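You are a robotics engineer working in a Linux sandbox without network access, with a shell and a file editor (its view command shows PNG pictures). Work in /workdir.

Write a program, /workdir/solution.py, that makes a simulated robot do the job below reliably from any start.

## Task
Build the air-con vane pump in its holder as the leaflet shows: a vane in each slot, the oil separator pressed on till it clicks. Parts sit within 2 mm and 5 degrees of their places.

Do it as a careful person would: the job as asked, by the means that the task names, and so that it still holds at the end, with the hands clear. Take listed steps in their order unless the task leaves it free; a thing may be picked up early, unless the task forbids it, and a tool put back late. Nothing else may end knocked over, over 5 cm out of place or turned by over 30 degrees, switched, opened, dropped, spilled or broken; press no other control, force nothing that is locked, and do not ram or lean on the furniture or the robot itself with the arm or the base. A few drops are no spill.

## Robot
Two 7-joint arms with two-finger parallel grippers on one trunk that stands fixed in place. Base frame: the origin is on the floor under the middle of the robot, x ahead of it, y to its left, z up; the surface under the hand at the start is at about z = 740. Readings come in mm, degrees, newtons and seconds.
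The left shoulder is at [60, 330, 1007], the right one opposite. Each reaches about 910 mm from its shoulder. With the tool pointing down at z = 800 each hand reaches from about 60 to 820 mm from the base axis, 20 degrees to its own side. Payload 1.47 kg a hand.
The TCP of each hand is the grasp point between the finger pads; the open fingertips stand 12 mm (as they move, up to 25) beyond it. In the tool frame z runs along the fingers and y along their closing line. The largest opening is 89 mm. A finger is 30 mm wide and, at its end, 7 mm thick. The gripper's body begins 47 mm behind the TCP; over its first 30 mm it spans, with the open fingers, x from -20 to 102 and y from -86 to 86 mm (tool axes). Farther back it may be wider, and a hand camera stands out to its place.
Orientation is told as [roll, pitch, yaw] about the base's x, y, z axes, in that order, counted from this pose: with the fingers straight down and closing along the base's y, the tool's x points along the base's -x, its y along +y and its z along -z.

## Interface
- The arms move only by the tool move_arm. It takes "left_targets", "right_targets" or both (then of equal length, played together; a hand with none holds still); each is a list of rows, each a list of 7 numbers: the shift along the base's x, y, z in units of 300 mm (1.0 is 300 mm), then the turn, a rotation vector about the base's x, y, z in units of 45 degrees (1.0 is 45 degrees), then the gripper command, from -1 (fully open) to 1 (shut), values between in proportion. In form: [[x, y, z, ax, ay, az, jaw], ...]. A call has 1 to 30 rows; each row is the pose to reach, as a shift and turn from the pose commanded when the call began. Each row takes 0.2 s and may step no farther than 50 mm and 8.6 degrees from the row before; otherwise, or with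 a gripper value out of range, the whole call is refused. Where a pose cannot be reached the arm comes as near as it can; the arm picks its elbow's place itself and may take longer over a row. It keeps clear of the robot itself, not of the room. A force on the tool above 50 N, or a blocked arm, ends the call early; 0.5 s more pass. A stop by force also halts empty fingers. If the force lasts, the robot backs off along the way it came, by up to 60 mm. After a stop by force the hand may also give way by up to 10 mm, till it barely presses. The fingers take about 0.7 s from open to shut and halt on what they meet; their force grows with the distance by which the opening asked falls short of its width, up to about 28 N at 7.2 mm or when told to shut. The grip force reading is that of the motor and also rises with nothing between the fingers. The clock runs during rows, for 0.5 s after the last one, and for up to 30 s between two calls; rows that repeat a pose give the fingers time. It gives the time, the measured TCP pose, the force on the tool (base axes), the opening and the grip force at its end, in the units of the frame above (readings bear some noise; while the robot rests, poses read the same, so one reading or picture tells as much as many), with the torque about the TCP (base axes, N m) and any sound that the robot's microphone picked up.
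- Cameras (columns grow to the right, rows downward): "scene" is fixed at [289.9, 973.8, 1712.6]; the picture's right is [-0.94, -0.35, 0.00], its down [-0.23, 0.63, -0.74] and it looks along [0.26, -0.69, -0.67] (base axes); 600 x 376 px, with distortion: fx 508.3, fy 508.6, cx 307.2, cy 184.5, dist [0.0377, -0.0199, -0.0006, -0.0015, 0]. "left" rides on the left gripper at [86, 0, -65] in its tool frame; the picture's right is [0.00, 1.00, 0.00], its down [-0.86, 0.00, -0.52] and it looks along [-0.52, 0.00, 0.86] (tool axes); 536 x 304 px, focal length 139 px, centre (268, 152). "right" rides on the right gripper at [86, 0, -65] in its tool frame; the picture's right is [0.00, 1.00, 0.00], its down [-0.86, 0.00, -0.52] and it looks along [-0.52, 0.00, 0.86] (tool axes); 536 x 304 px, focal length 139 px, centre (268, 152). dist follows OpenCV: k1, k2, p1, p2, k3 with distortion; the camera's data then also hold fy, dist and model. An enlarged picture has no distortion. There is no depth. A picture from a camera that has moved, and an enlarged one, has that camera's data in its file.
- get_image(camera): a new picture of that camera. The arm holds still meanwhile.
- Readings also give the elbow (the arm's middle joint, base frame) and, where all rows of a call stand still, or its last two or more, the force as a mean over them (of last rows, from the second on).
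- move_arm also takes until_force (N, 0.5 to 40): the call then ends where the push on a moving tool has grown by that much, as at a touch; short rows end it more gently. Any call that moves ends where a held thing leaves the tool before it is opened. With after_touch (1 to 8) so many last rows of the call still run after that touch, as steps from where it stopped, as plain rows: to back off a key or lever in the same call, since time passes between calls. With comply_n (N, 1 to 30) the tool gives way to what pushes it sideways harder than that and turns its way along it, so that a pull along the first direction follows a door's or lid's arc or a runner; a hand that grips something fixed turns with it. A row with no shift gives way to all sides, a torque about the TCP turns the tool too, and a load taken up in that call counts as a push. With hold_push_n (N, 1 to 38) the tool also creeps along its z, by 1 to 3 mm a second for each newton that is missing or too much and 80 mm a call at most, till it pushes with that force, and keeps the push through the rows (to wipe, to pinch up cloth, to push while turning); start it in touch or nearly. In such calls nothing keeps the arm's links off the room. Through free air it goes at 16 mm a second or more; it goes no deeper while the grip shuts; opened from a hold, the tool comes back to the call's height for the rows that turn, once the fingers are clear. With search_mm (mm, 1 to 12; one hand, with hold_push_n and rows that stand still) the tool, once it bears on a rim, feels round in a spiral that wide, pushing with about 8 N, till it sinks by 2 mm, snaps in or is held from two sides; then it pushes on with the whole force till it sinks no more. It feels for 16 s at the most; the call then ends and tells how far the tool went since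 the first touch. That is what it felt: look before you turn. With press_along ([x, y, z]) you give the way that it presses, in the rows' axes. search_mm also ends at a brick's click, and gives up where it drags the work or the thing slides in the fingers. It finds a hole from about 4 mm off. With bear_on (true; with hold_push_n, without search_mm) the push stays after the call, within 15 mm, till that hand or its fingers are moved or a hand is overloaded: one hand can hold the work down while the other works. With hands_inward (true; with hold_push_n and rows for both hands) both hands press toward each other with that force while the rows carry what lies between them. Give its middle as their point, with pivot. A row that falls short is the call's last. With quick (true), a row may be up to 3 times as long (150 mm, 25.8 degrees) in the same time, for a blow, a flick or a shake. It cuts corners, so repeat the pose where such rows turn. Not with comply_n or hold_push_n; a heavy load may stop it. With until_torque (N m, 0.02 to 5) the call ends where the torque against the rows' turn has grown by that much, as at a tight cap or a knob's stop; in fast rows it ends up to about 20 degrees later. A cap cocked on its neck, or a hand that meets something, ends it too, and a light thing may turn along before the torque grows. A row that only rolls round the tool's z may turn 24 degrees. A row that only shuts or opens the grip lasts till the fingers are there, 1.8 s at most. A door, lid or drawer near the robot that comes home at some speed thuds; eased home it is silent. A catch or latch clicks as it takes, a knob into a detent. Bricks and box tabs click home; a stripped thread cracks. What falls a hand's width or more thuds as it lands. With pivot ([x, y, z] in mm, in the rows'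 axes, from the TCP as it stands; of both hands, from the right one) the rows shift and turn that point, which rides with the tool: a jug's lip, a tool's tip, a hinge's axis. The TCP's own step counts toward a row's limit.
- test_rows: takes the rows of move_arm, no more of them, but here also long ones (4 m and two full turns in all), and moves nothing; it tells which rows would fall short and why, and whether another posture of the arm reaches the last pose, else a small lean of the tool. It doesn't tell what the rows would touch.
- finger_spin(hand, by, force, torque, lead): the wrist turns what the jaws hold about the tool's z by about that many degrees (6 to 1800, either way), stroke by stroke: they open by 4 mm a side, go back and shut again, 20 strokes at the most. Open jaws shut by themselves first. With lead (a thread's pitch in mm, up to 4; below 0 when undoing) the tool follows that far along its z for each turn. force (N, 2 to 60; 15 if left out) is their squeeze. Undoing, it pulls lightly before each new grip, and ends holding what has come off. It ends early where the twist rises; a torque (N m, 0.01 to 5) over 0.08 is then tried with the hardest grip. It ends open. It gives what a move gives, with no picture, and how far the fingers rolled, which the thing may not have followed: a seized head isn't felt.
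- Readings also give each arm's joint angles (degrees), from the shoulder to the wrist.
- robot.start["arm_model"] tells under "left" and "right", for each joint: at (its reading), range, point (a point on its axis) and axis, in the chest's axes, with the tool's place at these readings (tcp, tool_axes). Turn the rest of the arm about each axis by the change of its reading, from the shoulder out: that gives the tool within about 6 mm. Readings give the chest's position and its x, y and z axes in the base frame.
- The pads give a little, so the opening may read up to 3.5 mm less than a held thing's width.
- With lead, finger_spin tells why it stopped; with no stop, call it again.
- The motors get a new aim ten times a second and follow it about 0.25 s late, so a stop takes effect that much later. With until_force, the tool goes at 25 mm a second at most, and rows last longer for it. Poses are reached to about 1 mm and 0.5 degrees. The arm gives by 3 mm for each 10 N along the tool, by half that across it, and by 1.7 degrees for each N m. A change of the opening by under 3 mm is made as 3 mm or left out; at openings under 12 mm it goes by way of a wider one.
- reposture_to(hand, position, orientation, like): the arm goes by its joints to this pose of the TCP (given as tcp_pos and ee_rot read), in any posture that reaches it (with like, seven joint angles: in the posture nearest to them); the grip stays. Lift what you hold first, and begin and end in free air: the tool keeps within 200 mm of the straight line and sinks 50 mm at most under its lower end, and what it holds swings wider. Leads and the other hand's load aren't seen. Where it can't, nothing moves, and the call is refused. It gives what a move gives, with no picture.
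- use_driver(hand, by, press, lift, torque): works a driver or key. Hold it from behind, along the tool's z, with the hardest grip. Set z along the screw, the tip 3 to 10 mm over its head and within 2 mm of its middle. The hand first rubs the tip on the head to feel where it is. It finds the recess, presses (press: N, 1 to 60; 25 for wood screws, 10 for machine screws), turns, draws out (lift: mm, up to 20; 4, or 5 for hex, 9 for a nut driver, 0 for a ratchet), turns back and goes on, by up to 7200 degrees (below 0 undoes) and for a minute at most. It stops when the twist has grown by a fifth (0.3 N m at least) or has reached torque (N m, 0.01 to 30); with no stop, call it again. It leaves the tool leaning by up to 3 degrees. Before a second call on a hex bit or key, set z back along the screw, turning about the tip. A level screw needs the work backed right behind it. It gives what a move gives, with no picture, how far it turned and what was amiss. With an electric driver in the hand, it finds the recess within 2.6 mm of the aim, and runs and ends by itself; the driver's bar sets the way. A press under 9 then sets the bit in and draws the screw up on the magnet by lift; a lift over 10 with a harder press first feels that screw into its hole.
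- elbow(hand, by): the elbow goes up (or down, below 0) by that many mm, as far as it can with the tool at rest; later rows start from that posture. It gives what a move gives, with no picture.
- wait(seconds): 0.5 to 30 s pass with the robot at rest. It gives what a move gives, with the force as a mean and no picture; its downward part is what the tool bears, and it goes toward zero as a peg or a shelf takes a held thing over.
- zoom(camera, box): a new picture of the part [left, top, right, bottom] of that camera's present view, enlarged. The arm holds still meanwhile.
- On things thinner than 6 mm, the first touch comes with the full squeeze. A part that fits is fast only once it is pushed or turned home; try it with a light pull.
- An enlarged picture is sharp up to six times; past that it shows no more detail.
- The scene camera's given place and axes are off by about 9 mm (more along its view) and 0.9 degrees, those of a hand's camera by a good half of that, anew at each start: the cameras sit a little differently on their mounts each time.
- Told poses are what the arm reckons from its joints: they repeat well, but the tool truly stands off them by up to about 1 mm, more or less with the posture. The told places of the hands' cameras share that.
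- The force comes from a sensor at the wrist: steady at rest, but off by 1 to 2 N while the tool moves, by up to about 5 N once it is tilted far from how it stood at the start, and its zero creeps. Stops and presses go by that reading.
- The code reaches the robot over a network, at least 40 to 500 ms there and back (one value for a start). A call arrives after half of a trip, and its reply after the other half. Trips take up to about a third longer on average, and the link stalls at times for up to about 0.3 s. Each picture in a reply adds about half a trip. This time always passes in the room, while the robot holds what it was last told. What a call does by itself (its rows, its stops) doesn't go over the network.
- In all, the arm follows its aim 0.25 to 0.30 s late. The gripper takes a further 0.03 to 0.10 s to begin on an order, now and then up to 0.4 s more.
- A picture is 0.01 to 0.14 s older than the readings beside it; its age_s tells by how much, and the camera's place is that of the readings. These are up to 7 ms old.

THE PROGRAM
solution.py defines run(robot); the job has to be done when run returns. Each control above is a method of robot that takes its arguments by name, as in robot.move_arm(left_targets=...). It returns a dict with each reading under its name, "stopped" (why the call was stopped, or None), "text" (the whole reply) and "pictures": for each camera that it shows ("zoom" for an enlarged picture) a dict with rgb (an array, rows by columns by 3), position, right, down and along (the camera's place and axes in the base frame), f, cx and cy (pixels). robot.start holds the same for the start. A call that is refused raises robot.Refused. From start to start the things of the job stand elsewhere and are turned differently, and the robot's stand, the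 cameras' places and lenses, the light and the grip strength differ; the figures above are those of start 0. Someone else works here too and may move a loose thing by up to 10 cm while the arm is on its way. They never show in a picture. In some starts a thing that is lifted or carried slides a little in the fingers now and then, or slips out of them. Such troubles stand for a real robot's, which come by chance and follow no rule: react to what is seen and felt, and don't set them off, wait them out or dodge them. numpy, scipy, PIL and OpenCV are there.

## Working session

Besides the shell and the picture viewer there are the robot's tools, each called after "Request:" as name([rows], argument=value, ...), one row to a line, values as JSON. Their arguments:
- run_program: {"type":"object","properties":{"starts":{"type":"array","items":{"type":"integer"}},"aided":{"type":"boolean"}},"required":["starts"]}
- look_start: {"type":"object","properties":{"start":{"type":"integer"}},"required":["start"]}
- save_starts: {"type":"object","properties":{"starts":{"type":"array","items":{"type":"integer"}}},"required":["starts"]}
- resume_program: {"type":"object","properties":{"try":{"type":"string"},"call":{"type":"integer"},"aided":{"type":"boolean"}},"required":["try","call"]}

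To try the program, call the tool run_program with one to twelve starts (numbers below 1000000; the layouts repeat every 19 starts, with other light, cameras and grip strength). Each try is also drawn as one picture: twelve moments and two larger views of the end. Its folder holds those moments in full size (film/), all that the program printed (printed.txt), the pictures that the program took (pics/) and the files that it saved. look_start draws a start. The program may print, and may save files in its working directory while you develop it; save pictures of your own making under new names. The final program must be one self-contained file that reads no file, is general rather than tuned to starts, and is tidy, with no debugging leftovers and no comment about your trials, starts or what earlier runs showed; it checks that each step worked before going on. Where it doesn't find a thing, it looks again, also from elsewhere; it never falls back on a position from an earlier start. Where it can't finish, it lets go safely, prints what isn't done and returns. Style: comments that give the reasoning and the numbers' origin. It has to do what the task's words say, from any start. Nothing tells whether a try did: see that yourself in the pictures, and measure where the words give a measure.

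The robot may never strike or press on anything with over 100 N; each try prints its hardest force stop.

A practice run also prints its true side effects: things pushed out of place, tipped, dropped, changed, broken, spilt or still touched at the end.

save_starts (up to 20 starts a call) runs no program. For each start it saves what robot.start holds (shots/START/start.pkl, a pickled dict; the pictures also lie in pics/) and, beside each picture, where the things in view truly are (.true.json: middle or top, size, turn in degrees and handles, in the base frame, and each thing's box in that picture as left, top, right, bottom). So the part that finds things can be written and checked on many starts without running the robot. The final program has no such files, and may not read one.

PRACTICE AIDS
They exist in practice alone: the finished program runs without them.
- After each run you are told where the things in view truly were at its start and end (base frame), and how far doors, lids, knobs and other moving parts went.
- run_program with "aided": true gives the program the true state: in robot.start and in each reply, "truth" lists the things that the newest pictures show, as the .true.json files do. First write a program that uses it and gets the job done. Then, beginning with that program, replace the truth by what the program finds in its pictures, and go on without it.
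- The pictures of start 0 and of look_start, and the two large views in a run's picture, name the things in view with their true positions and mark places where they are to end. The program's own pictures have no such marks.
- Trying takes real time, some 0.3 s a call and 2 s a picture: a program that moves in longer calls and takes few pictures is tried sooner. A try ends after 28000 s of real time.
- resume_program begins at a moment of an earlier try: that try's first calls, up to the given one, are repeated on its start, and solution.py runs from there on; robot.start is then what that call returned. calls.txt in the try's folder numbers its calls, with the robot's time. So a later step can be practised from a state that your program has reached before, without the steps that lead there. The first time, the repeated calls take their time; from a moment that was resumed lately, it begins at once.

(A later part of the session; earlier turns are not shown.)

```bash
cd /workdir && cat src/b_vision.py
```

```text
# ------------------------------------------------------------------------------------------------
# Measuring poses in pictures
# ------------------------------------------------------------------------------------------------

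# A hand camera's nominal place on the tool; its true place is measured at the start.
NOMINAL_MOUNT = pose([86.3, 0, -64.6], rot([0, -31.15, 0]) @ rot([0, 0, 90]))
PICTURE, FOCAL = np.array([536.0, 304.0]), 138.8
# Nothing but the camera's own housing is nearer to it than this.
OWN_HOUSING = 45.0
# Where something may stand in a line of sight: counted from the thing seen, and from the camera,
# whose own fingers reach out to 140 mm.
NEAR_THING, NEAR_CAMERA = np.cumsum(np.minimum(0.9 * 1.13 ** np.arange(52), 3.0)), np.arange(70, 140, 4.0)

# ln(R/G) and ln(G/B) of the things in view, counted from grey; shade hardly changes them.
GREY, BRASS, WOOD, RED = range(4)
COLOURS = np.array([[0.0, 0.0], [0.15, 0.53], [0.13, 0.245], [0.555, 0.145]], np.float32)


def tints(rgb):
    tone = np.log(cv2.GaussianBlur(rgb.astype(np.float32), (0, 0), 0.8) + 8)
    return tone[..., :2] - tone[..., 1:]


class View:
    """A picture of a hand camera, with the tool's pose and opening at that moment."""

    def __init__(self, picture, arm):
        self.rgb, self.f = picture["rgb"], picture["f"]
        self.centre = np.array([picture["cx"], picture["cy"]]) - 0.5
        self.arm, self.gap = arm, arm.gap
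        # The camera's axes are told more finely than the tool's angles.
        axes = Rotation.from_matrix(np.c_[picture["right"], picture["down"], picture["along"]])
        self.tool = pose(arm.tool[:3, 3], axes.as_matrix() @ NOMINAL_MOUNT[:3, :3].T)
        # On a log scale an edge is as strong in the shade as in the light.
        self.tone = np.log(cv2.GaussianBlur(self.rgb.astype(np.float32), (0, 0), 0.7) + 25)
        self.slopes = [cv2.Sobel(self.tone, cv2.CV_32F, *order) / 8 for order in ((1, 0), (0, 1))]
        self.grain = max(float(np.median(np.linalg.norm(self.slopes[0], axis=2))), 0.006)
        self.edge_maps = {}

    def camera(self):
        return self.tool @ self.arm.mount

    def pixels(self, seen):
        """Columns and rows of points that are given in the camera's frame."""
        return self.centre + self.f * seen[..., :2] / np.maximum(seen[..., 2:], 1.0)

    def project(self, points):
        return self.pixels(apply(inverse(self.camera()), points))

    def on_level(self, pixels, height):
        """Where the rays through these pixels meet a level plane."""
        camera, slopes = self.camera(), (np.asarray(pixels, float) - self.centre) / self.f
        rays = np.concatenate([slopes, np.ones_like(slopes[..., :1])], axis=-1) @ camera[:3, :3].T
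        return camera[:3, 3] + rays * (height - camera[2, 3]) / np.minimum(rays[..., 2:], -0.05)

    def outline(self, things, above=0.0):
        """Mask of the pixels that these things cover with what they have above that height."""
        mask = np.zeros(self.rgb.shape[:2], np.uint8)
        for thing in things:
            for solid in thing.shape.solids:
                points = apply(thing.pose, solid.edges(3)[:, :3])
                seen = apply(inverse(self.camera()), np.maximum(points, [-np.inf, -np.inf, above]))
                pixels = self.pixels(seen[seen[:, 2] > OWN_HOUSING])
                if len(pixels) and points[:, 2].max() > above:
                    cv2.fillConvexPoly(mask, cv2.convexHull(np.round(pixels).astype(np.int32)), 1)
        return mask > 0

    def colours(self):
        """For each pixel the nearest of the COLOURS."""
        tint = tints(self.rgb) - self.arm.cast
        return np.linalg.norm(tint[:, :, None] - COLOURS, axis=3).argmin(axis=2)

    def specks(self, size):
        """Mask of the pixels that differ by over 14 % from most others in a square of that size.
        It shows a pin, which mirrors the board's red, and a vane that is seen end on."""
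        ground = np.log(cv2.medianBlur(self.rgb, size) + 25.0)
        return np.abs(self.tone - ground).max(axis=2) > 0.14

    def inside(self, pixels, border=4):
        return ((pixels > border) & (pixels < PICTURE - 1 - border)).all(axis=-1)

    def edge_map(self, tolerance):
        """For eight directions: whether an edge of that direction lies near each pixel."""
        if tolerance not in self.edge_maps:
            across = [heading(22.5 * k) for k in range(8)]
            slope = np.array([np.linalg.norm(self.slopes[0] * n[0] + self.slopes[1] * n[1], axis=2)
                              for n in across], np.float32)
            strength = slope ** 2 / (slope ** 2 + (5 * self.grain) ** 2) * (slope / (slope.max(axis=0) + 1e-6)) ** 6
            self.edge_maps[tolerance] = ndimage.gaussian_filter(
                ndimage.maximum_filter(strength, (1, tolerance, tolerance)), (0, tolerance / 3, tolerance / 3))
        return self.edge_maps[tolerance]

    def edge_strength(self, pixels, normals):
        """From 0 to 1: the steepest slope along each normal, within 2 pixels."""
        line = (pixels[:, None] + np.arange(-2, 2.1, 0.5)[:, None] * normals[:, None]).astype(np.float32)
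        slope = sum(cv2.remap(self.slopes[k], line[..., 0], line[..., 1], cv2.INTER_LINEAR) * normals[:, None, k, None]
                    for k in (0, 1))
        slope = np.linalg.norm(slope, axis=2).max(axis=1)
        return slope ** 2 / (slope ** 2 + (4 * self.grain) ** 2)

    def nearest_edges(self, pixels, normals, reach):
        """Looks along each normal for the picture's edge: how far off it is, and how clear."""
        steps = np.arange(-reach - 2, reach + 2.01, 0.5)
        line = pixels[:, None] + steps[None, :, None] * normals[:, None]
        along = normals[:, None, ::-1] * [1, -1]
        profile = 0
        for aside in (-1.5, 0, 1.5):
            where = (line + aside * along).astype(np.float32)
            profile = profile + cv2.remap(self.tone, where[..., 0], where[..., 1], cv2.INTER_LINEAR,
                                          borderMode=cv2.BORDER_REPLICATE)
        slope = np.linalg.norm(ndimage.gaussian_filter1d(profile, 1.2, axis=1, order=1), axis=2) * 2 / 3
        clear = slope ** 2 / (slope ** 2 + (4 * self.grain) ** 2)
        peak = np.zeros(slope.shape, bool)
        peak[:, 3:-3] = (slope[:, 3:-3] >= slope[:, 2:-4]) & (slope[:, 3:-3] > slope[:, 4:-2])
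        merit = peak * clear * slope ** 0.3 * np.exp(-0.5 * (steps / reach) ** 2)
        row, best = np.arange(len(pixels)), np.clip(merit.argmax(axis=1), 1, len(steps) - 2)
        before, at, after = (slope[row, best + k] for k in (-1, 0, 1))
        offset = steps[best] + np.clip(0.25 * (before - after) / np.minimum(before - 2 * at + after, -1e-9), -0.5, 0.5)
        return offset, peak[row, best] * clear[row, best]


def between_fingers(views):
    """The point midway between the open fingers, in the camera's frame. Their outer edges stand dark
    52 mm to either side and 15 mm toward the camera. Over several views the background evens out."""
    ticks, edges = np.arange(-5, 5, 0.05), []
    for side in (-1, 1):
        points, profile = [[[15, side * 52 + tick, z] for tick in ticks] for z in range(-4, 9)], 0
        for view in views:
            where = view.project(apply(view.tool, points)).astype(np.float32)
            profile = profile + cv2.remap(view.tone, where[..., 0], where[..., 1], cv2.INTER_LINEAR).mean(axis=(0, 2))
        edges.append(ticks[np.argmax(side * ndimage.gaussian_filter1d(profile, 4, order=1))])
    return apply(inverse(views[0].arm.mount), [15, np.mean(edges), 2])


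def hidden(eye, points, things):
    """Which of the points can't be seen from the eye: each ray is walked through the solids."""
    result = np.zeros(len(points), bool)
    if not len(points):
        return result
    far = np.linalg.norm(eye - points, axis=1)[:, None]
    steps = np.c_[np.tile(NEAR_THING, (len(points), 1)), np.maximum(far - NEAR_CAMERA, NEAR_THING[-1])]
    rays = points[:, None] + unit(eye - points)[:, None] * steps[..., None]
    rays[steps > far - OWN_HOUSING] = 1e4
    for thing in things:
        near = (np.linalg.norm(rays - thing.middle(), axis=2) < thing.shape.size + 2) & ~result[:, None]
        if near.any():
            result[np.nonzero(near)[0][thing.distance(rays[near]) < -0.3]] = True
    return result


def visible_edges(view, thing, others=(), kind="all", most=700):
    """The thing's edges, in its own frame, that the view should show."""
    eye = view.camera()[:3, 3]
    edges = thing.shape.edges(apply(inverse(thing.pose), eye), kind)
    edges = edges[::1 + len(edges) // most]
    edges = edges[view.inside(view.project(apply(thing.pose, edges[:, :3])))]
    blockers = [thing, gripper(view.tool, view.gap), *(other for other in others if other is not thing)]
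    return edges[~hidden(eye, apply(thing.pose, edges[:, :3]), blockers)]


def edge_normals(view, seen_from, edges):
    pixels = view.pixels(apply(seen_from, edges[:, :3]))
    along = unit(view.pixels(apply(seen_from, edges[:, :3] + 0.1 * edges[:, 3:])) - pixels)
    return pixels, along[:, ::-1] * [1, -1]


def edge_score(view, frame, edges, shifts, tolerance):
    """For each shift of the frame: the sum of the picture's edge strength along these edges."""
    if not len(edges):
        return np.zeros(len(shifts))
    normals = edge_normals(view, inverse(view.camera()) @ frame, edges)[1]
    direction = np.round(np.degrees(np.arctan2(normals[:, 1], normals[:, 0])) / 22.5).astype(int) % 8
    pixels = view.project(apply(frame, edges[:, :3])[None] + shifts[:, None])
    column, row = np.moveaxis(np.clip(np.round(pixels), 0, PICTURE - 1).astype(int), -1, 0)
    return (view.edge_map(tolerance)[direction, row, column] * view.inside(pixels)).sum(axis=1)


def scan(views, shape, frames, span, others=(), kind="plain", step=1.5, plane=((1, 0, 0), (0, 1, 0))):
    """Slides each frame over a square, level unless another plane is given. Gives (score, best
    place) for each, best first."""
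    ticks = np.arange(-(span // step), span // step + 1) * step
    shifts = np.array(list(itertools.product(ticks, ticks))) @ np.array(plane, float)
    found = []
    for frame in frames:
        total, count = np.zeros(len(shifts)), 0
        for view in views:
            edges = visible_edges(view, Thing("", shape, frame), others, kind, most=300)
            scale = view.f / length(apply(frame, shape.middle) - view.camera()[:3, 3])
            total += edge_score(view, frame, edges, shifts, 1 + 2 * max(1, int(round(0.6 * step * scale))))
            count += len(edges)
        found.append((total.max() / (count + 10), shifted(frame, shifts[total.argmax()])))
    return sorted(found, key=lambda entry: -entry[0])


def best_turn(views, shape, frame, others=()):
    """The frame, turned about its z till the shape's marks lie on edges."""
    if not shape.period:
        return frame
    turns = [frame @ spun(angle) for angle in np.arange(0, shape.period, 2.5)]
    return scan(views, shape, turns, 0, others, "marks", step=1.0)[0][1]


def fit_edges(terms, sigma, reaches):
    """Least squares on the distances between model edges and picture edges.

    Each term is (view, edges, function from the unknowns to the model's pose in the camera's
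    frame). The unknowns start at 0 and are expected within sigma. The search for edges narrows
    by `reaches` (pixels). Gives the unknowns and the share of the edges that the pictures confirm."""
    sigma = np.array(sigma, float)
    x, free = np.zeros(len(sigma)), np.nonzero(sigma)[0]
    terms = [term for term in terms if len(term[1]) > 5]
    if not terms:
        return x, 0.0
    for reach in reaches:
        found = []
        for view, edges, place in terms:
            pixels, normals = edge_normals(view, place(x), edges)
            offset, clear = view.nearest_edges(pixels, normals, reach)
            found.append((pixels + offset[:, None] * normals, normals, clear * view.inside(pixels)))
        clear = np.concatenate([entry[2] for entry in found])

        def misses(values):
            return np.concatenate([((view.pixels(apply(place(values), edges[:, :3])) - goal) * normals).sum(axis=1)
                                   for (view, edges, place), (goal, normals, _) in zip(terms, found)])

        miss = misses(x)
        slopes = np.zeros((len(miss), len(free)))
        for column, index in enumerate(free):
            slopes[:, column] = (misses(x + 0.01 * np.eye(len(x))[index]) - miss) / 0.01
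        for _ in range(4):
            # Neighbouring samples err alike, so each counts only in part against the expectation.
            weight = 0.3 * clear / (1 + (miss / (0.4 * reach)) ** 2) ** 2
            step = -np.linalg.solve(slopes.T @ (slopes * weight[:, None]) + np.diag(sigma[free] ** -2),
                                    slopes.T @ (weight * miss) + x[free] / sigma[free] ** 2)
            x[free] += step
            miss = miss + slopes @ step
    return x, float(np.mean(clear * (np.abs(miss) < 1.0)))


def refine(views, things, sigma, others=(), reaches=(6, 4, 3, 2, 1.5, 1.5), axes=None, pivot=None):
    """Moves the things, as one body, onto their edges. sigma holds three shifts and three turns,
    along `axes` (the base's unless given) and about the pivot (the first thing's middle unless
    given). Gives the first thing's new pose and the confirmed share."""
    first, axes = things[0], np.eye(3) if axes is None else axes

    def moved(x):
        return nudged(first.pose, np.r_[axes @ x[:3], axes @ x[3:]], first.shape.middle if pivot is None else pivot)

    terms = []
    for view, thing in itertools.product(views, things):
        edges = visible_edges(view, thing, {*others, *things})
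        edges = moved_edges(inverse(first.pose) @ thing.pose, edges)
        terms.append((view, edges, lambda x, to_camera=inverse(view.camera()): to_camera @ moved(x)))
    x, share = fit_edges(terms, sigma, reaches)
    return moved(x), share


def confirmed(view, frame, edges, reach=2):
    """The share of these edges that the picture shows within `reach` pixels of where they should be."""
    if not len(edges):
        return 0.0
    pixels, normals = edge_normals(view, inverse(view.camera()) @ frame, edges)
    offset, clear = view.nearest_edges(pixels, normals, reach)
    return float(np.mean(clear * (np.abs(offset) < reach)))


def agreement(views, thing, others):
    """How well the views bear out the thing's pose, from 0 to 1. A bright face blooms by about
    2 pixels, so edges that are only near count by half."""
    return np.mean([confirmed(view, thing.pose, visible_edges(view, thing, others), reach)
                    for view in views for reach in (1, 3)])
```

```bash
cd /workdir && cat src/f_bench.py
```

```text
# ------------------------------------------------------------------------------------------------
# The bench: what lies where, and how the hands get about
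# ------------------------------------------------------------------------------------------------

# Where loose parts are looked for, in the pump's frame: on the board first, then round it.
SEARCH_SPOTS = [(70, -150), (70, 150), (-120, 170), (-120, -170), (140, 0), (120, 300), (100, -330), (-250, 0),
                (-120, 380), (-120, -380), (0, 0)]


def note(*words):
    pass


class Bench:
    def __init__(self, robot):
        self.robot = robot
        self.left, self.right = self.arms = [Arm(robot, "left"), Arm(robot, "right")]
        self.site = self.partition = None
        self.head = Thing("front head", HEAD)
        self.pins = [Thing(f"dowel pin {k + 1}", PIN) for k in range(2)]
        self.cylinder, self.rotor = Thing("cylinder", CYLINDER), Thing("rotor", ROTOR)
        self.vanes = [Thing(f"vane {k + 1}", VANE) for k in range(5)]
        self.plate, self.separator = Thing("rear plate", PLATE), Thing("oil separator", SEPARATOR)
        self.parts = [*self.pins, self.cylinder, self.rotor, *self.vanes, self.plate, self.separator]
        self.fitted, self.holders, self.fixtures, self.room = [], {}, [], []
        self.in_holders, self.failed, self.setbacks = set(), [], 0

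    def things(self):
        """All that may hide an edge."""
        return [thing for thing in (self.head, *self.parts, *self.fixtures) if thing.pose is not None]

    def obstacles(self):
        return self.things() + self.room

    # Getting about

    def level(self):
        """Height of travel: over the rotor, wherever it may stand on the board, and over the pump."""
        tops = [thing.points()[:, 2].max() for thing in self.fitted]
        return max([TABLE_HEIGHT + BOARD_Z - TABLE_Z + 94, *tops]) + 14

    def headroom(self, arm, tool):
        points = gripper(tool, min(arm.gap, 60)).points()
        if arm.held:
            points = np.vstack([points, apply(tool @ arm.grasp, arm.held.shape.points)])
        return points[:, 2].min() - self.level()

    def travel(self, arm, goal):
        """Up, across and down."""
        def clear(tool):
            return raised(tool, max(-self.headroom(arm, tool), 0))

        def upright(start, end):
            count = int(abs(end[2, 3] - start[2, 3]) / 25 + 0.96)
            return [raised(start, (end[2, 3] - start[2, 3]) * (k + 1) / count) for k in range(count)]

        start, end = clear(arm.aim), clear(goal)
        across = [start] + [clear(tool) for tool in arm.sweep(start, end)]
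        arm.parked = False
        arrived = arm.play(upright(arm.aim, start)) and arm.cross(across + upright(end, goal), self.partition)
        if not arrived and not arm.stopped and length(goal[:3, 3] - arm.tool[:3, 3]) < 10:
            arrived = arm.straight(goal)
        arm.check_grip()
        if not arrived:
            raise Trouble(f"the {arm.side} arm didn't get there: {arm.stopped or 'it fell short'}")

    def set_site(self, frame, sure=True):
        """The hands wait beside the work, the right one 150 mm off the partition. Till the site is
        sure, that is taken to stand as near as it can: 100 mm outside of the right shoulder."""
        self.site = frame.copy()
        nearest = pose([frame[0, 3], self.right.shoulder[1] - 100 - PARTITION_BOX.high[1], frame[2, 3]])
        self.partition = Thing("partition", PARTITION, self.site if sure else nearest)
        self.room = [Thing(name, shape, self.site) for name, shape in
                     (("leaflet", LEAFLET), ("board", BOARD), ("table", TABLE))]
        self.left.home = pose([400, 560, 1000], tool_axes(200))
        self.right.home = pose([400, self.partition.pose[1, 3] + PARTITION_BOX.high[1] + 150, 960], tool_axes(180))
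        for arm in self.arms:
            arm.keep_out = self.other(arm).home[:3, 3]
            arm.parked = length(arm.tool[:3, 3] - arm.home[:3, 3]) < 20

    def park(self, arm):
        if not arm.parked:
            self.travel(arm, arm.home)
            arm.parked = True

    def other(self, arm):
        return self.left if arm is self.right else self.right

    def engage(self, arm):
        """Makes room for this arm."""
        if not self.other(arm).held:
            self.park(self.other(arm))

    def viewpoint(self, arm, point, distance, line=-UP, turn=None, lean=0):
        """(cost, tool pose) from which the camera sees the point from that distance, as nearly
        along that line and with the wrist's turn and the tool's outward lean as near as may be."""
        turn = arm.wrist_turn(arm.tool) if turn is None else turn
        tipping = np.cross(heading(bearing(point - arm.shoulder)), UP)
        options = []
        for yaw, leaning in itertools.product(range(0, 360, 15), (-18, 0, 18, 32)):
            axes = tool_axes(yaw, leaning * tipping)
            # From 45 degrees off the tool's axis on, the fingers are in the way.
            for sight, farther in itertools.product((0, 14, 28), (0, 35, 70)):
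                ray = axes @ rot([0, -sight, 0])[:, 2]
                tool = pose(point - (distance + farther) * ray - axes @ arm.mount[:3, 3], axes)
                if arm.reaches(tool):
                    options.append((angle_between(ray, line) + 0.3 * abs(leaning - lean) + 0.4 * farther
                                    + 0.12 * abs(arm.wrist_turn(tool) - turn), tool))
        for cost, tool in sorted(options, key=lambda option: option[0]):
            if self.headroom(arm, tool) >= 0 and clearance(gripper(tool, WIDEST), self.room) > 20:
                return cost, tool
        return np.inf, None

    def go_to_see(self, point, distance, arm=None, **wishes):
        """Brings the camera of that arm, or of the better placed one, to see the point."""
        choices = [(*self.viewpoint(one, point, distance, **wishes), one) for one in ([arm] if arm else self.arms)]
        _, tool, arm = min(choices, key=lambda choice: choice[0] + 0.1 * length(point - choice[2].shoulder))
        if tool is None:
            raise Trouble("no camera gets there")
        self.engage(arm)
        self.travel(arm, tool)
        arm.open_to(WIDEST)
        return arm

    # Finding things

    def find_board(self):
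        height = TABLE_HEIGHT + BOARD_Z - TABLE_Z
        found = board_outline([View(self.robot.start["pictures"][arm.side], arm) for arm in self.arms], height)
        spots = [np.array([600.0, y, height]) for y in (0, 300, -150)]
        for _ in range(5):
            spot = spots[0] if found is None else found[0]
            spots = spots[1:] + spots[:1]
            self.set_site(pose(spot - [np.mean(BOARD_X), 0, BOARD_Z]), sure=False)
            arm = self.go_to_see(spot, 350, self.left, turn=200, lean=32, line=unit([0.15, 0, -1]))
            view = arm.look(box=[60, 25, 476, 261])
            found = board_outline([view], height)
            if found and np.abs(found[1] - [np.ptp(BOARD_X), np.ptp(BOARD_Y)]).max() < 45:
                self.set_site(pose(found[0], rot([0, 0, found[2]])) @ pose([-np.mean(BOARD_X), 0, -BOARD_Z]))
                return
        raise Trouble("the red board isn't to be seen")

    def calibrate(self, arm):
        """Measures the camera's true place on the tool, with the bare head as the mark: the head
        has to come out at one place, however the tool is turned and tilted."""
        views, centres, finger_views = [], [], []
        turns = (40, 130, 220, 310, 175)
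        if arm.wrist_turn(arm.tool) > 175:
            turns = (310, 220, 130, 40, 175)
        for turn, distance, lean in zip(turns, (170, 230, 170, 200, 170), (0, -18, 32, 0, 18)):
            self.go_to_see(self.head.pose[:3, 3], distance, arm, turn=turn, lean=lean)
            finger_views.append(arm.look(apply(arm.tool, [[15, -52, 2], [15, 52, 2]]), 12))
            view = arm.look(self.head.points(), 16)
            seen = Thing("", HEAD, scan([view], HEAD, [self.head.pose], 27)[0][1])
            seen.pose = refine([view], [seen], [5, 5, 12, 0, 0, 0], reaches=(14, 10, 6, 4, 3, 2))[0]
            seen.pose = best_turn([view], HEAD, seen.pose)
            seen.pose, share = refine([view], [seen], [2, 2, 4, 1, 1, 3])
            note("calib", arm.side, seen.pose[:3, 3], share)
            if share < 0.5:
                continue
            views.append(view)
            centres.append(apply(inverse(view.camera()), seen.pose[:3, 3]))
            # Linear first: tool @ (camera's place + centre as seen) = head, for each view.
            rows = [np.c_[one.tool[:3, :3], -np.eye(3)] for one in views] + [np.diag([0.05] * 3 + [0, 0, 0.4])]
            values = [-apply(one.tool @ NOMINAL_MOUNT, centre) for one, centre in zip(views, centres)]
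            values.append([0, 0, 0, 0, 0, 0.4 * (TABLE_HEIGHT - TABLE_Z)])
            solution = np.linalg.lstsq(np.vstack(rows), np.concatenate(values), rcond=None)[0]
            arm.mount = shifted(NOMINAL_MOUNT, solution[:3])
            self.head.pose = pose(solution[3:], rot([0, 0, wrapped(bearing(seen.pose[:3, 0]), 180)]))
        if len(views) < 4:
            raise Trouble("the front head isn't to be seen in its holder")
        # What counts most is the middle between the fingers, so that is measured by itself and kept.
        midway, first_mount, head = between_fingers(finger_views), arm.mount, self.head.pose

        def mount(x):
            frame = nudged(first_mount, x[:6])
            return shifted(frame, -apply(frame, midway) * [0, 1, 0])

        # The unknowns: the camera's pose, the head's pose, and the arm's own error in each posture.
        def seen_in(k):
            return lambda x: inverse(nudged(views[k].tool, x[12 + 6 * k:18 + 6 * k]) @ mount(x)) @ nudged(head, x[6:12])

        terms = [(view, visible_edges(view, self.head), seen_in(k)) for k, view in enumerate(views)]
        sigma = [4, 4, 4, 0.6, 0.6, 0.6] + [3, 3, 0.3, 0, 0, 2] + [0.4, 0.4, 0.4, 0.08, 0.08, 0.08] * len(views)
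        x, fit = fit_edges(terms, sigma, (14, 10, 8, 6, 4, 3, 3, 2, 2))
        arm.mount, self.head.pose = mount(x), nudged(head, x[6:12])
        tint = np.vstack([tints(view.rgb)[view.colours() == RED] for view in views])
        arm.cast = np.median(tint, axis=0) - COLOURS[RED]
        note("mount", arm.side, arm.mount[:3, 3] - NOMINAL_MOUNT[:3, 3], rot_vector(arm.mount @ inverse(NOMINAL_MOUNT)),
             self.head.pose[:3, 3], bearing(self.head.pose[:3, 0]), fit, arm.cast)

    def lay_out(self):
        """Holders, pins and vanes belong to the board; each is looked at before it is taken. The
        head may be turned a little in its holder, so the row of vane blocks gives the heading."""
        row = Thing("", ROW, self.head.pose)
        view = self.go_to_see(row.middle(), 230).look(row.points(), 14)
        row.pose = scan([view], ROW, [row.pose @ spun(angle) for angle in np.arange(-5, 5.1, 0.4)], 2, step=1.0)[0][1]
        row.pose, share = refine([view], [row], [0.5, 0.5, 0, 0, 0, 0.5], reaches=(4, 3, 2, 1.5), pivot=(0, 0, 0))
        note("row", difference(row.pose, self.head.pose), bearing(row.pose[:3, 0]), share)
        if share < 0.3:
            raise Trouble("the vanes' blocks aren't to be seen")
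        self.set_site(row.pose)
        for parts, shape, spots, turn in ((self.pins, CUP, PIN_CUPS, 0), (self.vanes, BLOCK, VANE_BLOCKS, 90)):
            for part, spot in zip(parts, spots):
                part.pose = self.site @ pose([*spot, BOARD_Z]) @ spun(turn)
                self.holders[part] = Thing("holder", shape, part.pose)
        self.in_holders = set(self.holders)
        self.fixtures = [*self.holders.values(), Thing("stand", STAND, self.site @ pose([*SPARE_STAND, BOARD_Z]))]

    def identify(self, view, points, parts):
        """Of these parts, the one that fits best at one of the points gets its pose there."""
        fits = []
        for part, point in itertools.product({part.shape: part for part in parts}.values(), points):
            others = [thing for thing in self.things() if thing is not part]
            fits.append((*recognise(view, view.project(point), part.shape, others, self.room), part))
        merit, frame, part = max(fits, key=lambda fit: fit[0])
        note("patch", points[0], len(points), frame is not None and (merit, apply(frame, part.shape.middle), tilt_of(frame), [part.name]))
        if merit > 0.5:
            part.pose = frame

    def spot_parts(self, arm):
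        """Looks for the missing parts from where the camera is: each patch that is neither board
        nor table nor a known thing is enlarged and compared with their models."""
        wide = arm.look(box=[90, 10, 446, 212])
        metal, specks, eye = wide.colours() <= BRASS, wide.specks(11), wide.camera()[:3, 3]
        ground = wide.on_level(np.indices(metal.shape)[::-1].transpose(1, 2, 0), TABLE_HEIGHT)
        untried = self.room[-1].distance(ground - 5 * UP) < 0
        untried &= np.linalg.norm(ground - eye, axis=2) < 1.7 * (eye[2] - TABLE_HEIGHT)
        for _ in range(10):
            wanted = [part for part in self.parts if part.pose is None]
            known = wide.outline([*self.things(), self.room[0], gripper(wide.tool, wide.gap)])
            strange = untried & ~ndimage.binary_dilation(known, iterations=3)
            found = patches(strange & metal, 30)
            if any(part.shape in SMALL for part in wanted):
                found += patches(strange & specks, 14)
            if not wanted or not found:
                return
            untried &= ~ndimage.binary_dilation(found[0], iterations=2)
            if found[0].sum() > 400:
                # A large patch may also be a known part that someone has moved.
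                wanted += [part for part in self.parts if part.shape not in SMALL and part not in self.fitted]
            points = wide.on_level(np.argwhere(found[0])[:, ::-1], TABLE_HEIGHT + 40)
            self.identify(arm.look(points, 30), [points.mean(axis=0)], wanted)

    def slant(self, amount):
        """A line of sight that comes from another side after each setback, in case of glare or shade."""
        return unit(amount * bool(self.setbacks) * heading(100 * self.setbacks) - UP)

    def search_pump(self, part):
        """A part that has fallen onto the pump makes no patch of its own, so it is tried all over the
        top. Slots and rims can feign a part from one side, so it also has to show from the other."""
        top = max([0] + [thing.shape.solids[0].top + thing.pose[2, 3] - self.head.pose[2, 3]
                         for thing in self.fitted if thing.shape in (CYLINDER, PLATE)])
        points = apply(raised(self.head.pose, top + 4), [radius * heading(angle) for radius, step in ((18, 60), (38, 36))
                                                         for angle in range(0, 360, step)])
        view = self.go_to_see(points.mean(axis=0), 220, line=self.slant(-0.25)).look(points, 40)
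        self.identify(view, points if part.shape in SMALL else points[::2], [part])
        try:
            if part.pose is not None:
                self.look_at(part)
        except Lost:
            part.pose = None

    def search(self, spots=None):
        """Looks at one spot after another till every part is known. A spot that no camera gets over
        is left out, as the views overlap."""
        if spots is None:
            spots = apply(self.site, [(*spot, BOARD_Z) for spot in SEARCH_SPOTS]) + self.slant(0.15) * [300, 300, 0]
        for spot in spots:
            if all(part.pose is not None for part in self.parts):
                return
            try:
                self.spot_parts(self.go_to_see(spot, 300, turn=190, lean=18))
            except Trouble as trouble:
                note("search", trouble)
                continue

    def measure(self, part, view):
        """Brings the part's pose up to date from a close view."""
        views, others = [view], [thing for thing in self.things() if thing is not part]
        if part in self.in_holders:
            holder = self.holders[part]
            part.pose = holder.pose
            part.pose = holder.pose = scan(views, holder.shape, [holder.pose], 5, [part], step=1.0)[0][1]
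            part.pose = holder.pose = refine(views, [holder], [1, 1, 0.3, 0, 0, 0.7], [part, *others])[0]
            # The part stands on the board, with half a millimetre of play in its holder.
            part.pose = refine(views, [part], [0.6, 0.6, 0.3, 1.5, 1.5, 1.5], others)[0]
            seen = agreement(views, part, others)
        else:
            part.pose = scan(views, part.shape, [part.pose], 9, others)[0][1]
            fit_loose(views, part, others, self.room)
            seen = evidence(view, part, others)
        note("measure", part.name, part.pose[:3, 3], rot_vector(part.pose), seen)
        if seen < 0.5:
            raise Lost(f"the {part.name} isn't where it was")

    def look_at(self, part):
        """A holder is looked at aslant, as from straight above an empty one has the same edges as a full one."""
        in_holder = part in self.in_holders
        line = unit(-0.6 * self.site[:3, 0] - UP) if in_holder else self.slant(0.35)
        view = self.go_to_see(part.middle(), 190, line=line).look(part.points(), 24 if part is self.rotor else 14)
        self.measure(part, view)
        if in_holder:
            edges = visible_edges(view, part, self.things())
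            note("top", confirmed(view, part.pose, edges[edges[:, 2] > 22]))
            if confirmed(view, part.pose, edges[edges[:, 2] > 22]) < 0.4:
                raise Lost(f"the {part.name} isn't in its holder")

    def see_pump(self, view):
        """Brings the pump's pose up to date: the head can turn and shift a little in its holder,
        and each posture of an arm has an error of its own."""
        built = [self.head, *self.fitted]
        turning = [thing for thing in self.fitted if thing.shape in (ROTOR, VANE)]
        frame, share = refine([view], built, [1, 1, 0.2, 0, 0, 0.7], self.things(), reaches=(9, 6, 4, 3, 2, 1.5))
        note("pump", difference(frame, self.head.pose), share)
        if share < 0.3:
            return False
        move_all(built, frame)
        if turning and self.plate not in self.fitted:
            frame, share = refine([view], turning, [0.15, 0.15, 0, 0, 0, 1], self.things())
            note("rotor", difference(frame, self.rotor.pose), share)
            move_all(turning, frame)
        return True

    def side_view(self, holder):
        """A picture of a held part from the other hand's camera, as nearly along the closing line
        as may be. The pump in it ties the picture to the holding arm's frame."""
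        arm, part = self.other(holder), holder.held
        point, hand = part.middle(), gripper(holder.tool, holder.gap)
        tipping = np.cross(heading(bearing(point - arm.shoulder)), UP)
        options = []
        for side, yaw, lean in itertools.product(range(60, 151, 15), range(0, 360, 15), (0, 18, 32)):
            away, axes = heading(arm.sign * side), tool_axes(yaw, lean * tipping)
            tool = pose(point + 260 * away + 150 * UP - axes @ arm.mount[:3, 3], axes)
            x, y, z = apply(inverse(tool @ arm.mount), point)
            if arm.reaches(tool) and abs(x) < 1.2 * z and -0.8 * z < y < 0.1 * z:
                cost = 90 * abs(away @ holder.tool[:3, 0]) + 0.2 * lean + 0.05 * abs(arm.wrist_turn(tool) - arm.wrist_turn(arm.tool))
                options.append((cost, tool))
        for _, tool in sorted(options, key=lambda option: option[0]):
            if self.headroom(arm, tool) >= 0 and all(clearance(gripper(step, WIDEST), [hand, self.room[0]], 50) > 45
                                                     for step in arm.sweep(arm.aim, tool)):
                break
        else:
            raise Trouble("the other camera can't get beside the part")
        self.travel(arm, tool)
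        view = arm.look(np.vstack([part.points(), self.head.points()]), 10)
        self.park(arm)
        seen = [Thing(thing.name, thing.shape, thing.pose) for thing in (self.head, *self.fitted)]
        widest = [thing for thing in seen if thing.shape in (HEAD, CYLINDER)][-1]
        found = scan([view], widest.shape, [widest.pose], 8, [part, hand, *seen], "all", step=1.0)[0][1]
        move_all(seen, shifted(seen[0].pose, found[:3, 3] - widest.pose[:3, 3]))
        frame, share = refine([view], seen, [1.5, 1.5, 0.5, 0, 0, 0.5], [part, hand])
        note("side", difference(frame, self.head.pose), share)
        if share > 0.35:
            view.tool = self.head.pose @ inverse(frame) @ view.tool
        return view
```

```bash
cd /workdir && cat src/e_plan.py
```

```text
# ------------------------------------------------------------------------------------------------
# Choosing a hand and a grasp
# ------------------------------------------------------------------------------------------------

# Width between the pads, and the stretch of the part's height that stays free in its place: the
# top of a pin or vane, the cylinder's wall (it is wider than the jaws), the rotor's stub, the
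# plate's hub and the separator's body.
GRIPS = {PIN: (6, 37, 53), CYLINDER: (22, 13, 36), ROTOR: (14, 79, 93), VANE: (4, 24, 35.5),
         PLATE: (32, 13.7, 26), SEPARATOR: (40, 4, 25)}
# A part that lies on its side or head is taken across, and passed to the other hand: the width,
# the stretch that is so wide, and places along it that leave one of the GRIPS free.
SIDE_GRIPS = {PIN: [(6, 1, 53, (14, 40, 4, 50))], VANE: [(15, 1, 34.5, (3, 32.5, -4, 39.5))],
              ROTOR: [(50, 40, 76, (57,)), (14, 1, 40, (22, 14))], SEPARATOR: [(40, 0, 25, (12,))]}
PAD_HALF_WIDTH, PAD_LENGTH = 15.0, 36.0
HOVER = 55.0


class Plan:
    """A hand, its pose in the part's frame and the width that it holds. If the part can go to its
    place like that: its goal there, and how far above the goal it is let go."""

    def __init__(self, arm, grasp, width, goal=None, early=0):
        self.arm, self.grasp, self.width, self.goal, self.early = arm, grasp, width, goal, early


def opening(width):
    """The opening with which the fingers pass a part of that width."""
    return min(width + (14 if width < 25 else 18), WIDEST)


def way_out(tool):
    """The steepest way up that runs along the pads."""
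    return unit(UP - tool[2, 1] * tool[:3, 1])


def holds(shape):
    """Ways to lay the pads on the part, cheapest first: (cost, tilt, place of the fingertips).
    The tool may tilt about the closing line, which lengthens the arm's reach."""
    _, low, high = GRIPS[shape]
    across = np.linspace(-7, 7, 8) if shape is VANE else [0.0]
    face = np.array([(x, z) for x in across for z in np.linspace(low, high, 16)])
    found = []
    for tilt in (0, 8, 16, 24, 32, 40, 48, 56) if shape is not CYLINDER else (0, 8, 16):
        sine, cosine = np.sin(np.radians(tilt)), np.cos(np.radians(tilt))
        for aside in np.arange(-15, 12.1, 1.5) if shape is not CYLINDER else [0.0]:
            # A tilted tool's lowest edge is less sure of its height.
            tip = np.array([aside, low + PAD_HALF_WIDTH * sine + 0.04 * tilt * (shape is ROTOR)])
            sideways, back = (face - tip) @ [cosine, -sine], (face - tip) @ [sine, cosine]
            inside = np.minimum(PAD_HALF_WIDTH - np.abs(sideways), 4 * np.minimum(back + 0.5, PAD_LENGTH - back))
            contact = np.clip(inside / 5, 0, 1).mean()
            if contact > 0.45:
                cost = tilt + 30 * (1 - contact) + 0.2 * abs(sideways.mean())
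                found += [(cost, sign * tilt, sign * tip[0], tip[1]) for sign in ((1, -1) if tilt else (1,))]
    return sorted(found)


def grasps(shape, tilt, aside, height):
    """All round the part: the tool's pose in the part's frame, and the width it will hold."""
    width, axes = GRIPS[shape][0], rot([0, tilt, 0]) @ FINGERS_DOWN
    for angle in range(0, 360, 180 if shape is VANE else 15):
        tips = [np.array([aside, 0, height])]
        if shape is CYLINDER:
            # The inner pad lies in the oval bore as a chord, with both of its edges on the wall.
            radii, along, out = np.array([25.6, 30.3]), heading(angle)[:2], heading(angle + 90)[:2]
            chord = radii ** 2 * out / length(radii * out) * np.sqrt(1 - (PAD_HALF_WIDTH * length(along / radii)) ** 2)
            width = 46 - chord @ out
            tips = [np.array([side * chord @ along, side * (46 - width / 2), height]) for side in (1, -1)]
        for tip in tips:
            yield spun(angle) @ pose(tip - axes[:, 2] * fingertip(width), axes), width


def side_grasps(part):
    """Ways to take a lying part from above: (cost, tool pose at its deepest, width, points that the
    pads may touch). Last come a pin's or vane's ends, which serve only to lay it down elsewhere."""
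    shape, axes = part.shape, part.pose[:3, :3]
    level = across = unit(np.cross(axes[:, 2], UP))
    families = []
    for width, low, high, places in SIDE_GRIPS[shape]:
        if shape is VANE:
            across, width = (axes[:, 0], width) if abs(axes[2, 0]) < 0.7 else (axes[:, 1], 4)
        line = apply(part.pose, np.outer(np.arange(low, high), UP))
        # The rotor is heavy, so it matters more how far from its middle it is held.
        families += [((0.3 + (shape is ROTOR)) * abs(place - shape.middle[2]), apply(part.pose, place * UP), across, width, line)
                     for place in places]
    if shape in SMALL:
        line = part.middle() + np.outer(np.linspace(-2.5, 2.5, 12), level)
        families += [(70, part.middle() + aside * level, axes[:, 2], 2 * shape.middle[2], line) for aside in (0, 12, -12)]
    # The tool may tilt about its closing line, and roll round a thick part as far as the ground lets it.
    tilts, rolls = (0, 10, -10, 20, -20, 32, -32), [0] if shape in SMALL else (0, 12, -12, 22, -22, 33, -33, 45, -45)
    for (cost, point, closing, width, line), side, tilt, roll in itertools.product(families, (1, -1), tilts, rolls):
        x = unit(np.cross(side * closing, -UP))
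        tool = np.c_[x, side * closing, np.cross(x, side * closing)] @ rot([roll, 0, 0]) @ rot([0, tilt, 0])
        # The other hand comes over the free end, so body and camera should lean away from it.
        free_end = -axes[:, 2] if shape in SMALL and (point - part.middle()) @ axes[:, 2] > 0 else axes[:, 2]
        crowding = max((0.12 * tool[:, 0] - tool[:, 2]) @ free_end, 0)
        yield cost + abs(tilt) + abs(roll) + 160 * crowding, pose(point + (10 - fingertip(width)) * tool[:, 2], tool), width, line


class Planner:
    """Plans for one part. Tilt, poor contact, a strained arm, much turning and close neighbours
    all cost. `level` is the height of travel; `failed` lists hands and tool poses that have led nowhere."""

    def __init__(self, arms, part, things, level, failed):
        self.arms, self.part, self.level, self.failed = arms, part, level, failed
        self.others = [thing for thing in things if thing is not part]
        self.strains, self.rooms = {}, {}

    def strain(self, arm, tool, frame):
        """The cost of reaching this pose and the travel height over it, and the wrist's turn there."""
        key = arm.side, np.round(tool, 2).tobytes()
        if key not in self.strains:
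            lowest = min(apply(frame, self.part.shape.points)[:, 2].min(), tool[2, 3] - 30)
            cost = arm.strain(tool)
            if cost < np.inf:
                cost = max(cost, arm.strain(raised(tool, max(self.level - lowest, HOVER))))
                for one, bad in self.failed:
                    if one is arm and length(bad[:3, 3] - tool[:3, 3]) < 60:
                        cost += 8 + 25 * (length(difference(bad, tool)[3:]) < 25)
            self.strains[key] = cost, arm.wrist_turn(tool) if cost < np.inf else 0
        return self.strains[key]

    def room(self, tool, width):
        key = np.round(tool, 2).tobytes()
        if key not in self.rooms:
            self.rooms[key] = min(clearance(gripper(tool, gap), self.others, 10) for gap in (width, opening(width)))
        return self.rooms[key]

    def put_costs(self, arm, grasp, goals, turn):
        for goal in goals:
            cost, put_turn = self.strain(arm, goal @ grasp, goal)
            if cost < np.inf:
                yield cost + 0.03 * abs(put_turn - turn), goal

    def release(self, grasp, width, goal, margin):
        """(cost, how early to let go). A vane slides the last of its way alone, as the fingers
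        can't follow it past the rotor's stub."""
        options = [(np.inf, 0)]
        for early in np.arange(14, 31, 2) if self.part.shape is VANE else [0]:
            room = self.room(raised(goal @ grasp, early), width)
            if room > margin:
                options.append((0.7 * early + 3 * max(4 - room, 0) + 3 * max(early - 24, 0), early))
        return min(options)

    def for_held(self, arm, grasp, width, goals, turn, margin):
        """(cost, plan) that brings a part which is held like this to one of the goals."""
        least, best = np.inf, None
        for cost, goal in sorted(self.put_costs(arm, grasp, goals, turn), key=lambda option: option[0]):
            if cost < least:
                extra, early = self.release(grasp, width, goal, margin)
                if cost + extra < least:
                    least, best = cost + extra, Plan(arm, grasp, width, goal, early)
        return least, best

    def for_upright(self, goals):
        """The cheapest plan that takes the part straight to one of the goals, or None."""
        part, best, least = self.part, None, np.inf
        for hold_cost, *hold in holds(part.shape):
            if hold_cost > least:
                break
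            options = []
            for (grasp, width), arm in itertools.product(list(grasps(part.shape, *hold)), self.arms):
                pick_cost, turn = self.strain(arm, part.pose @ grasp, part.pose)
                if pick_cost < np.inf:
                    pick_cost += hold_cost + 3 * arm.parked + 0.01 * abs(turn - arm.joints[6] - 180)
                    options += [(pick_cost + cost, arm, grasp, width, goal)
                                for cost, goal in self.put_costs(arm, grasp, goals, turn)]
            for cost, arm, grasp, width, goal in sorted(options, key=lambda option: option[0]):
                if cost >= least:
                    break
                room = self.room(part.pose @ grasp, width)
                if room > 1.0:
                    extra, early = self.release(grasp, width, goal, 1.2)
                    if cost + extra + 2 * (10 - room) < least:
                        best, least = Plan(arm, grasp, width, goal, early), cost + extra + 2 * (10 - room)
        return best

    def for_lying(self):
        """The cheapest plan that lifts a lying part, or None. The fingers go as deep as the ground
        lets them; their pads end 2 mm short of their tips."""
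        part, best, least = self.part, None, np.inf
        options = [(cost + self.strain(arm, tool, part.pose)[0] + 0.01 * length(tool[:3, 3] - arm.shoulder), arm, tool, *rest)
                   for cost, tool, *rest in side_grasps(part) for arm in self.arms]
        for cost, arm, tool, width, line in sorted(options, key=lambda option: option[0]):
            if cost >= least:
                break
            for _ in range(4):
                tool = shifted(tool, max(0.4 - self.room(tool, width), 0) * way_out(tool))
            x, _, z = apply(inverse(tool), line).T
            contact = np.sum((np.abs(x) < PAD_HALF_WIDTH - 0.5) & (z < fingertip(width) - 1.4))
            # Fingers that only just pass the middle of a thick part would squeeze it out.
            contact *= part.shape in SMALL or z.min() < fingertip(width) - 5
            cost += 1.5 * max(14 - contact, 0) + 8 * max(2 - self.room(raised(tool, 3), width + 4), 0)
            if contact > 2 and self.room(tool, width) > 0.2 and cost < least:
                best, least = Plan(arm, inverse(part.pose) @ tool, width), cost
        return best

    def ways_out(self):
        """Level shifts that the lying part is free to make, those that gain the most room first."""
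        part, ways = self.part, []
        ground = part.points()[:, 2].min()
        around = [thing for thing in self.others if thing.points()[:, 2].max() > ground + 2]
        tightest = min(clearance(part, around), 0) - 0.5
        for angle in range(0, 360, 20):
            for distance in range(8, 73, 8):
                moved = Thing("", part.shape, shifted(part.pose, distance * heading(angle)))
                room = clearance(moved, around, 20)
                if room < tightest:
                    break
                # The gripper is widest from 70 mm over its tips on.
                above = min([70] + [thing.distance(moved.middle() + 70 * UP) for thing in around])
                falls = first_hits(self.others, moved.middle(), -UP)[2] < ground - 3
                ways.append((0.15 * distance - room - 0.6 * above + 15 * falls, distance * heading(angle)))
        return [shift for _, shift in sorted(ways, key=lambda way: way[0])]

    def for_dragging(self):
        """(hand, pose with the shut fingertips on the part, shift that brings it into the open), or
        None. The tool may lean; one edge of its tips is then level, best across the part."""
        part, options = self.part, []
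        solid = Thing("", Shape(part.shape.solids, edges=[part.shape.plain]), part.pose)
        leans = [(0, 0, 0)] + [sign * size * axis for size in (14, 28, 42) for sign in (1, -1) for axis in np.eye(3)[:2]]
        for share in (0, 0.7, -0.7):
            top = first_hits([solid], part.middle() + share * part.shape.middle[2] * part.pose[:3, 2] + 40 * UP, -UP)
            for arm, yaw, lean in itertools.product(self.arms, range(0, 360, 20), leans):
                axes = tool_axes(yaw) @ rot(lean)
                edge = -np.sign(np.round(axes[2, :2], 3)) * [PAD_HALF_WIDTH, 7]
                tool = pose(top - axes @ [*edge, fingertip(0)], axes)
                along = abs(axes[:, int(abs(lean[1]) > 0)] @ part.pose[:3, 2])
                options.append((self.strain(arm, tool, part.pose)[0] + length(lean) + 10 * abs(share) + 10 * along, arm, tool))

        def free(tool):
            return clearance(gripper(tool, 0), self.others, 5) > 1.5

        ways = self.ways_out()[:12]
        for cost, arm, tool in sorted(options, key=lambda option: option[0]):
            if (cost < np.inf and clearance(gripper(raised(tool, 3), 0), [solid]) > 0
                    and all(free(raised(tool, height)) for height in (0, 20, 50))):
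                for shift in ways:
                    if arm.strain(shifted(tool, shift)) < np.inf and all(free(shifted(tool, k / 3 * shift)) for k in (3, 2, 1)):
                        return arm, tool, shift
        return None

    def meeting(self, giver, given, taker, grasp, point):
        """(cost, the part's pose) at which two hands point at each other, each from its own side.
        The rotor is heavy enough to pivot between the taker's pads, if it leans that way."""
        apart = angle_between(given[:3, 2], grasp[:3, 2])
        tipping = np.cross(heading(-90 * giver.sign), UP)
        options = [(np.inf, None)]
        for share in (0.5, 0.35, 0.65, 0.85):
            most = max(share, 1 - share) * apart
            if not 10 < most < 88:
                continue
            wanted = [rot(lean * tipping) @ -UP for lean in (share * apart, (share - 1) * apart)]
            axes = Rotation.align_vectors(wanted, [given[:3, 2], grasp[:3, 2]])[0].as_matrix()
            frame = pose(point - axes @ self.part.shape.middle, axes)
            cost = giver.strain(frame @ given) + max(taker.strain(frame @ raised(grasp, back)) for back in (0, 100))
            options.append((cost + 0.2 * most + 80 * (self.part.shape is ROTOR) * abs((frame @ grasp)[2, 0]), frame))
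        return min(options, key=lambda option: option[0])

    def for_passing(self, giver, taker, goals, point):
        """The taker's plan and the part's pose as it changes hands near that point, or None."""
        given, best, least = inverse(giver.grasp), None, np.inf
        giving = [gripper(given, gap) for gap in (giver.width, opening(giver.width))]
        for hold_cost, *hold in holds(self.part.shape):
            if hold_cost > least:
                break
            for grasp, width in grasps(self.part.shape, *hold):
                cost, frame = self.meeting(giver, given, taker, grasp, point)
                if hold_cost + cost >= least:
                    continue
                room = min(clearance(gripper(raised(grasp, back), gap), giving, 8)
                           for back, gap in ((0, width), (0, opening(width)), (40, WIDEST)))
                if room > 2.5:
                    extra, plan = self.for_held(taker, grasp, width, goals, taker.wrist_turn(frame @ grasp), 1.2)
                    cost += hold_cost + extra + 3 * (8 - room)
                    if cost < least:
                        best, least = (plan, frame), cost
        return best

    def for_straightening(self):
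        """(hand, two grasps) that take a seated pin along most of its length, crosswise, or None."""
        options = []
        for arm in self.arms:
            cheapest = [(np.inf, None, 0)] * 24
            for tilt in (0, 8, -8, 16, -16, 24, -24):
                for k, (grasp, width) in enumerate(grasps(PIN, tilt, -0.25 * tilt, 22 + 0.25 * abs(tilt))):
                    cost, turn = self.strain(arm, self.part.pose @ grasp, self.part.pose)
                    if cost + abs(tilt) < cheapest[k][0] and self.room(self.part.pose @ grasp, width) > 3:
                        cheapest[k] = cost + abs(tilt), grasp, turn
            for k, side in itertools.product(range(24), (6, -6)):
                (cost, first, turn), (next_cost, second, next_turn) = cheapest[k], cheapest[(k + side) % 24]
                turning = abs(turn - arm.joints[6] - 180) + abs(next_turn - turn)
                options.append((cost + next_cost + 10 * arm.parked + 0.03 * turning, arm, (first, second)))
        cost, *best = min(options, key=lambda option: option[0])
        return best if cost < np.inf else None

    def for_pressing(self, top):
        """(hand, pose) in which the shut fingertips lie on this point, or None. Where the tool has
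        to tilt, its lowest edge goes 1.5 mm past the point, so that it can't slip off. The nearer
        shoulder presses harder."""
        options = []
        for arm, yaw, tilt in itertools.product(self.arms, range(0, 360, 15), (0, 8, -8, 16, -16)):
            axes = tool_axes(yaw) @ rot([0, tilt, 0])
            tool = pose(top - axes @ [-np.sign(tilt) * (PAD_HALF_WIDTH - 1.5), 0, fingertip(0)], axes)
            cost, turn = self.strain(arm, tool, self.part.pose)
            cost += abs(tilt) + 0.03 * abs(turn - arm.joints[6] - 180) + 3 * arm.parked + 0.2 * length(top - arm.shoulder)
            options.append((cost, arm, tool))
        for cost, arm, tool in sorted(options, key=lambda option: option[0]):
            if cost < np.inf and clearance(gripper(raised(tool, 3), 0), self.others) > 1.5:
                return arm, tool
        return None
```

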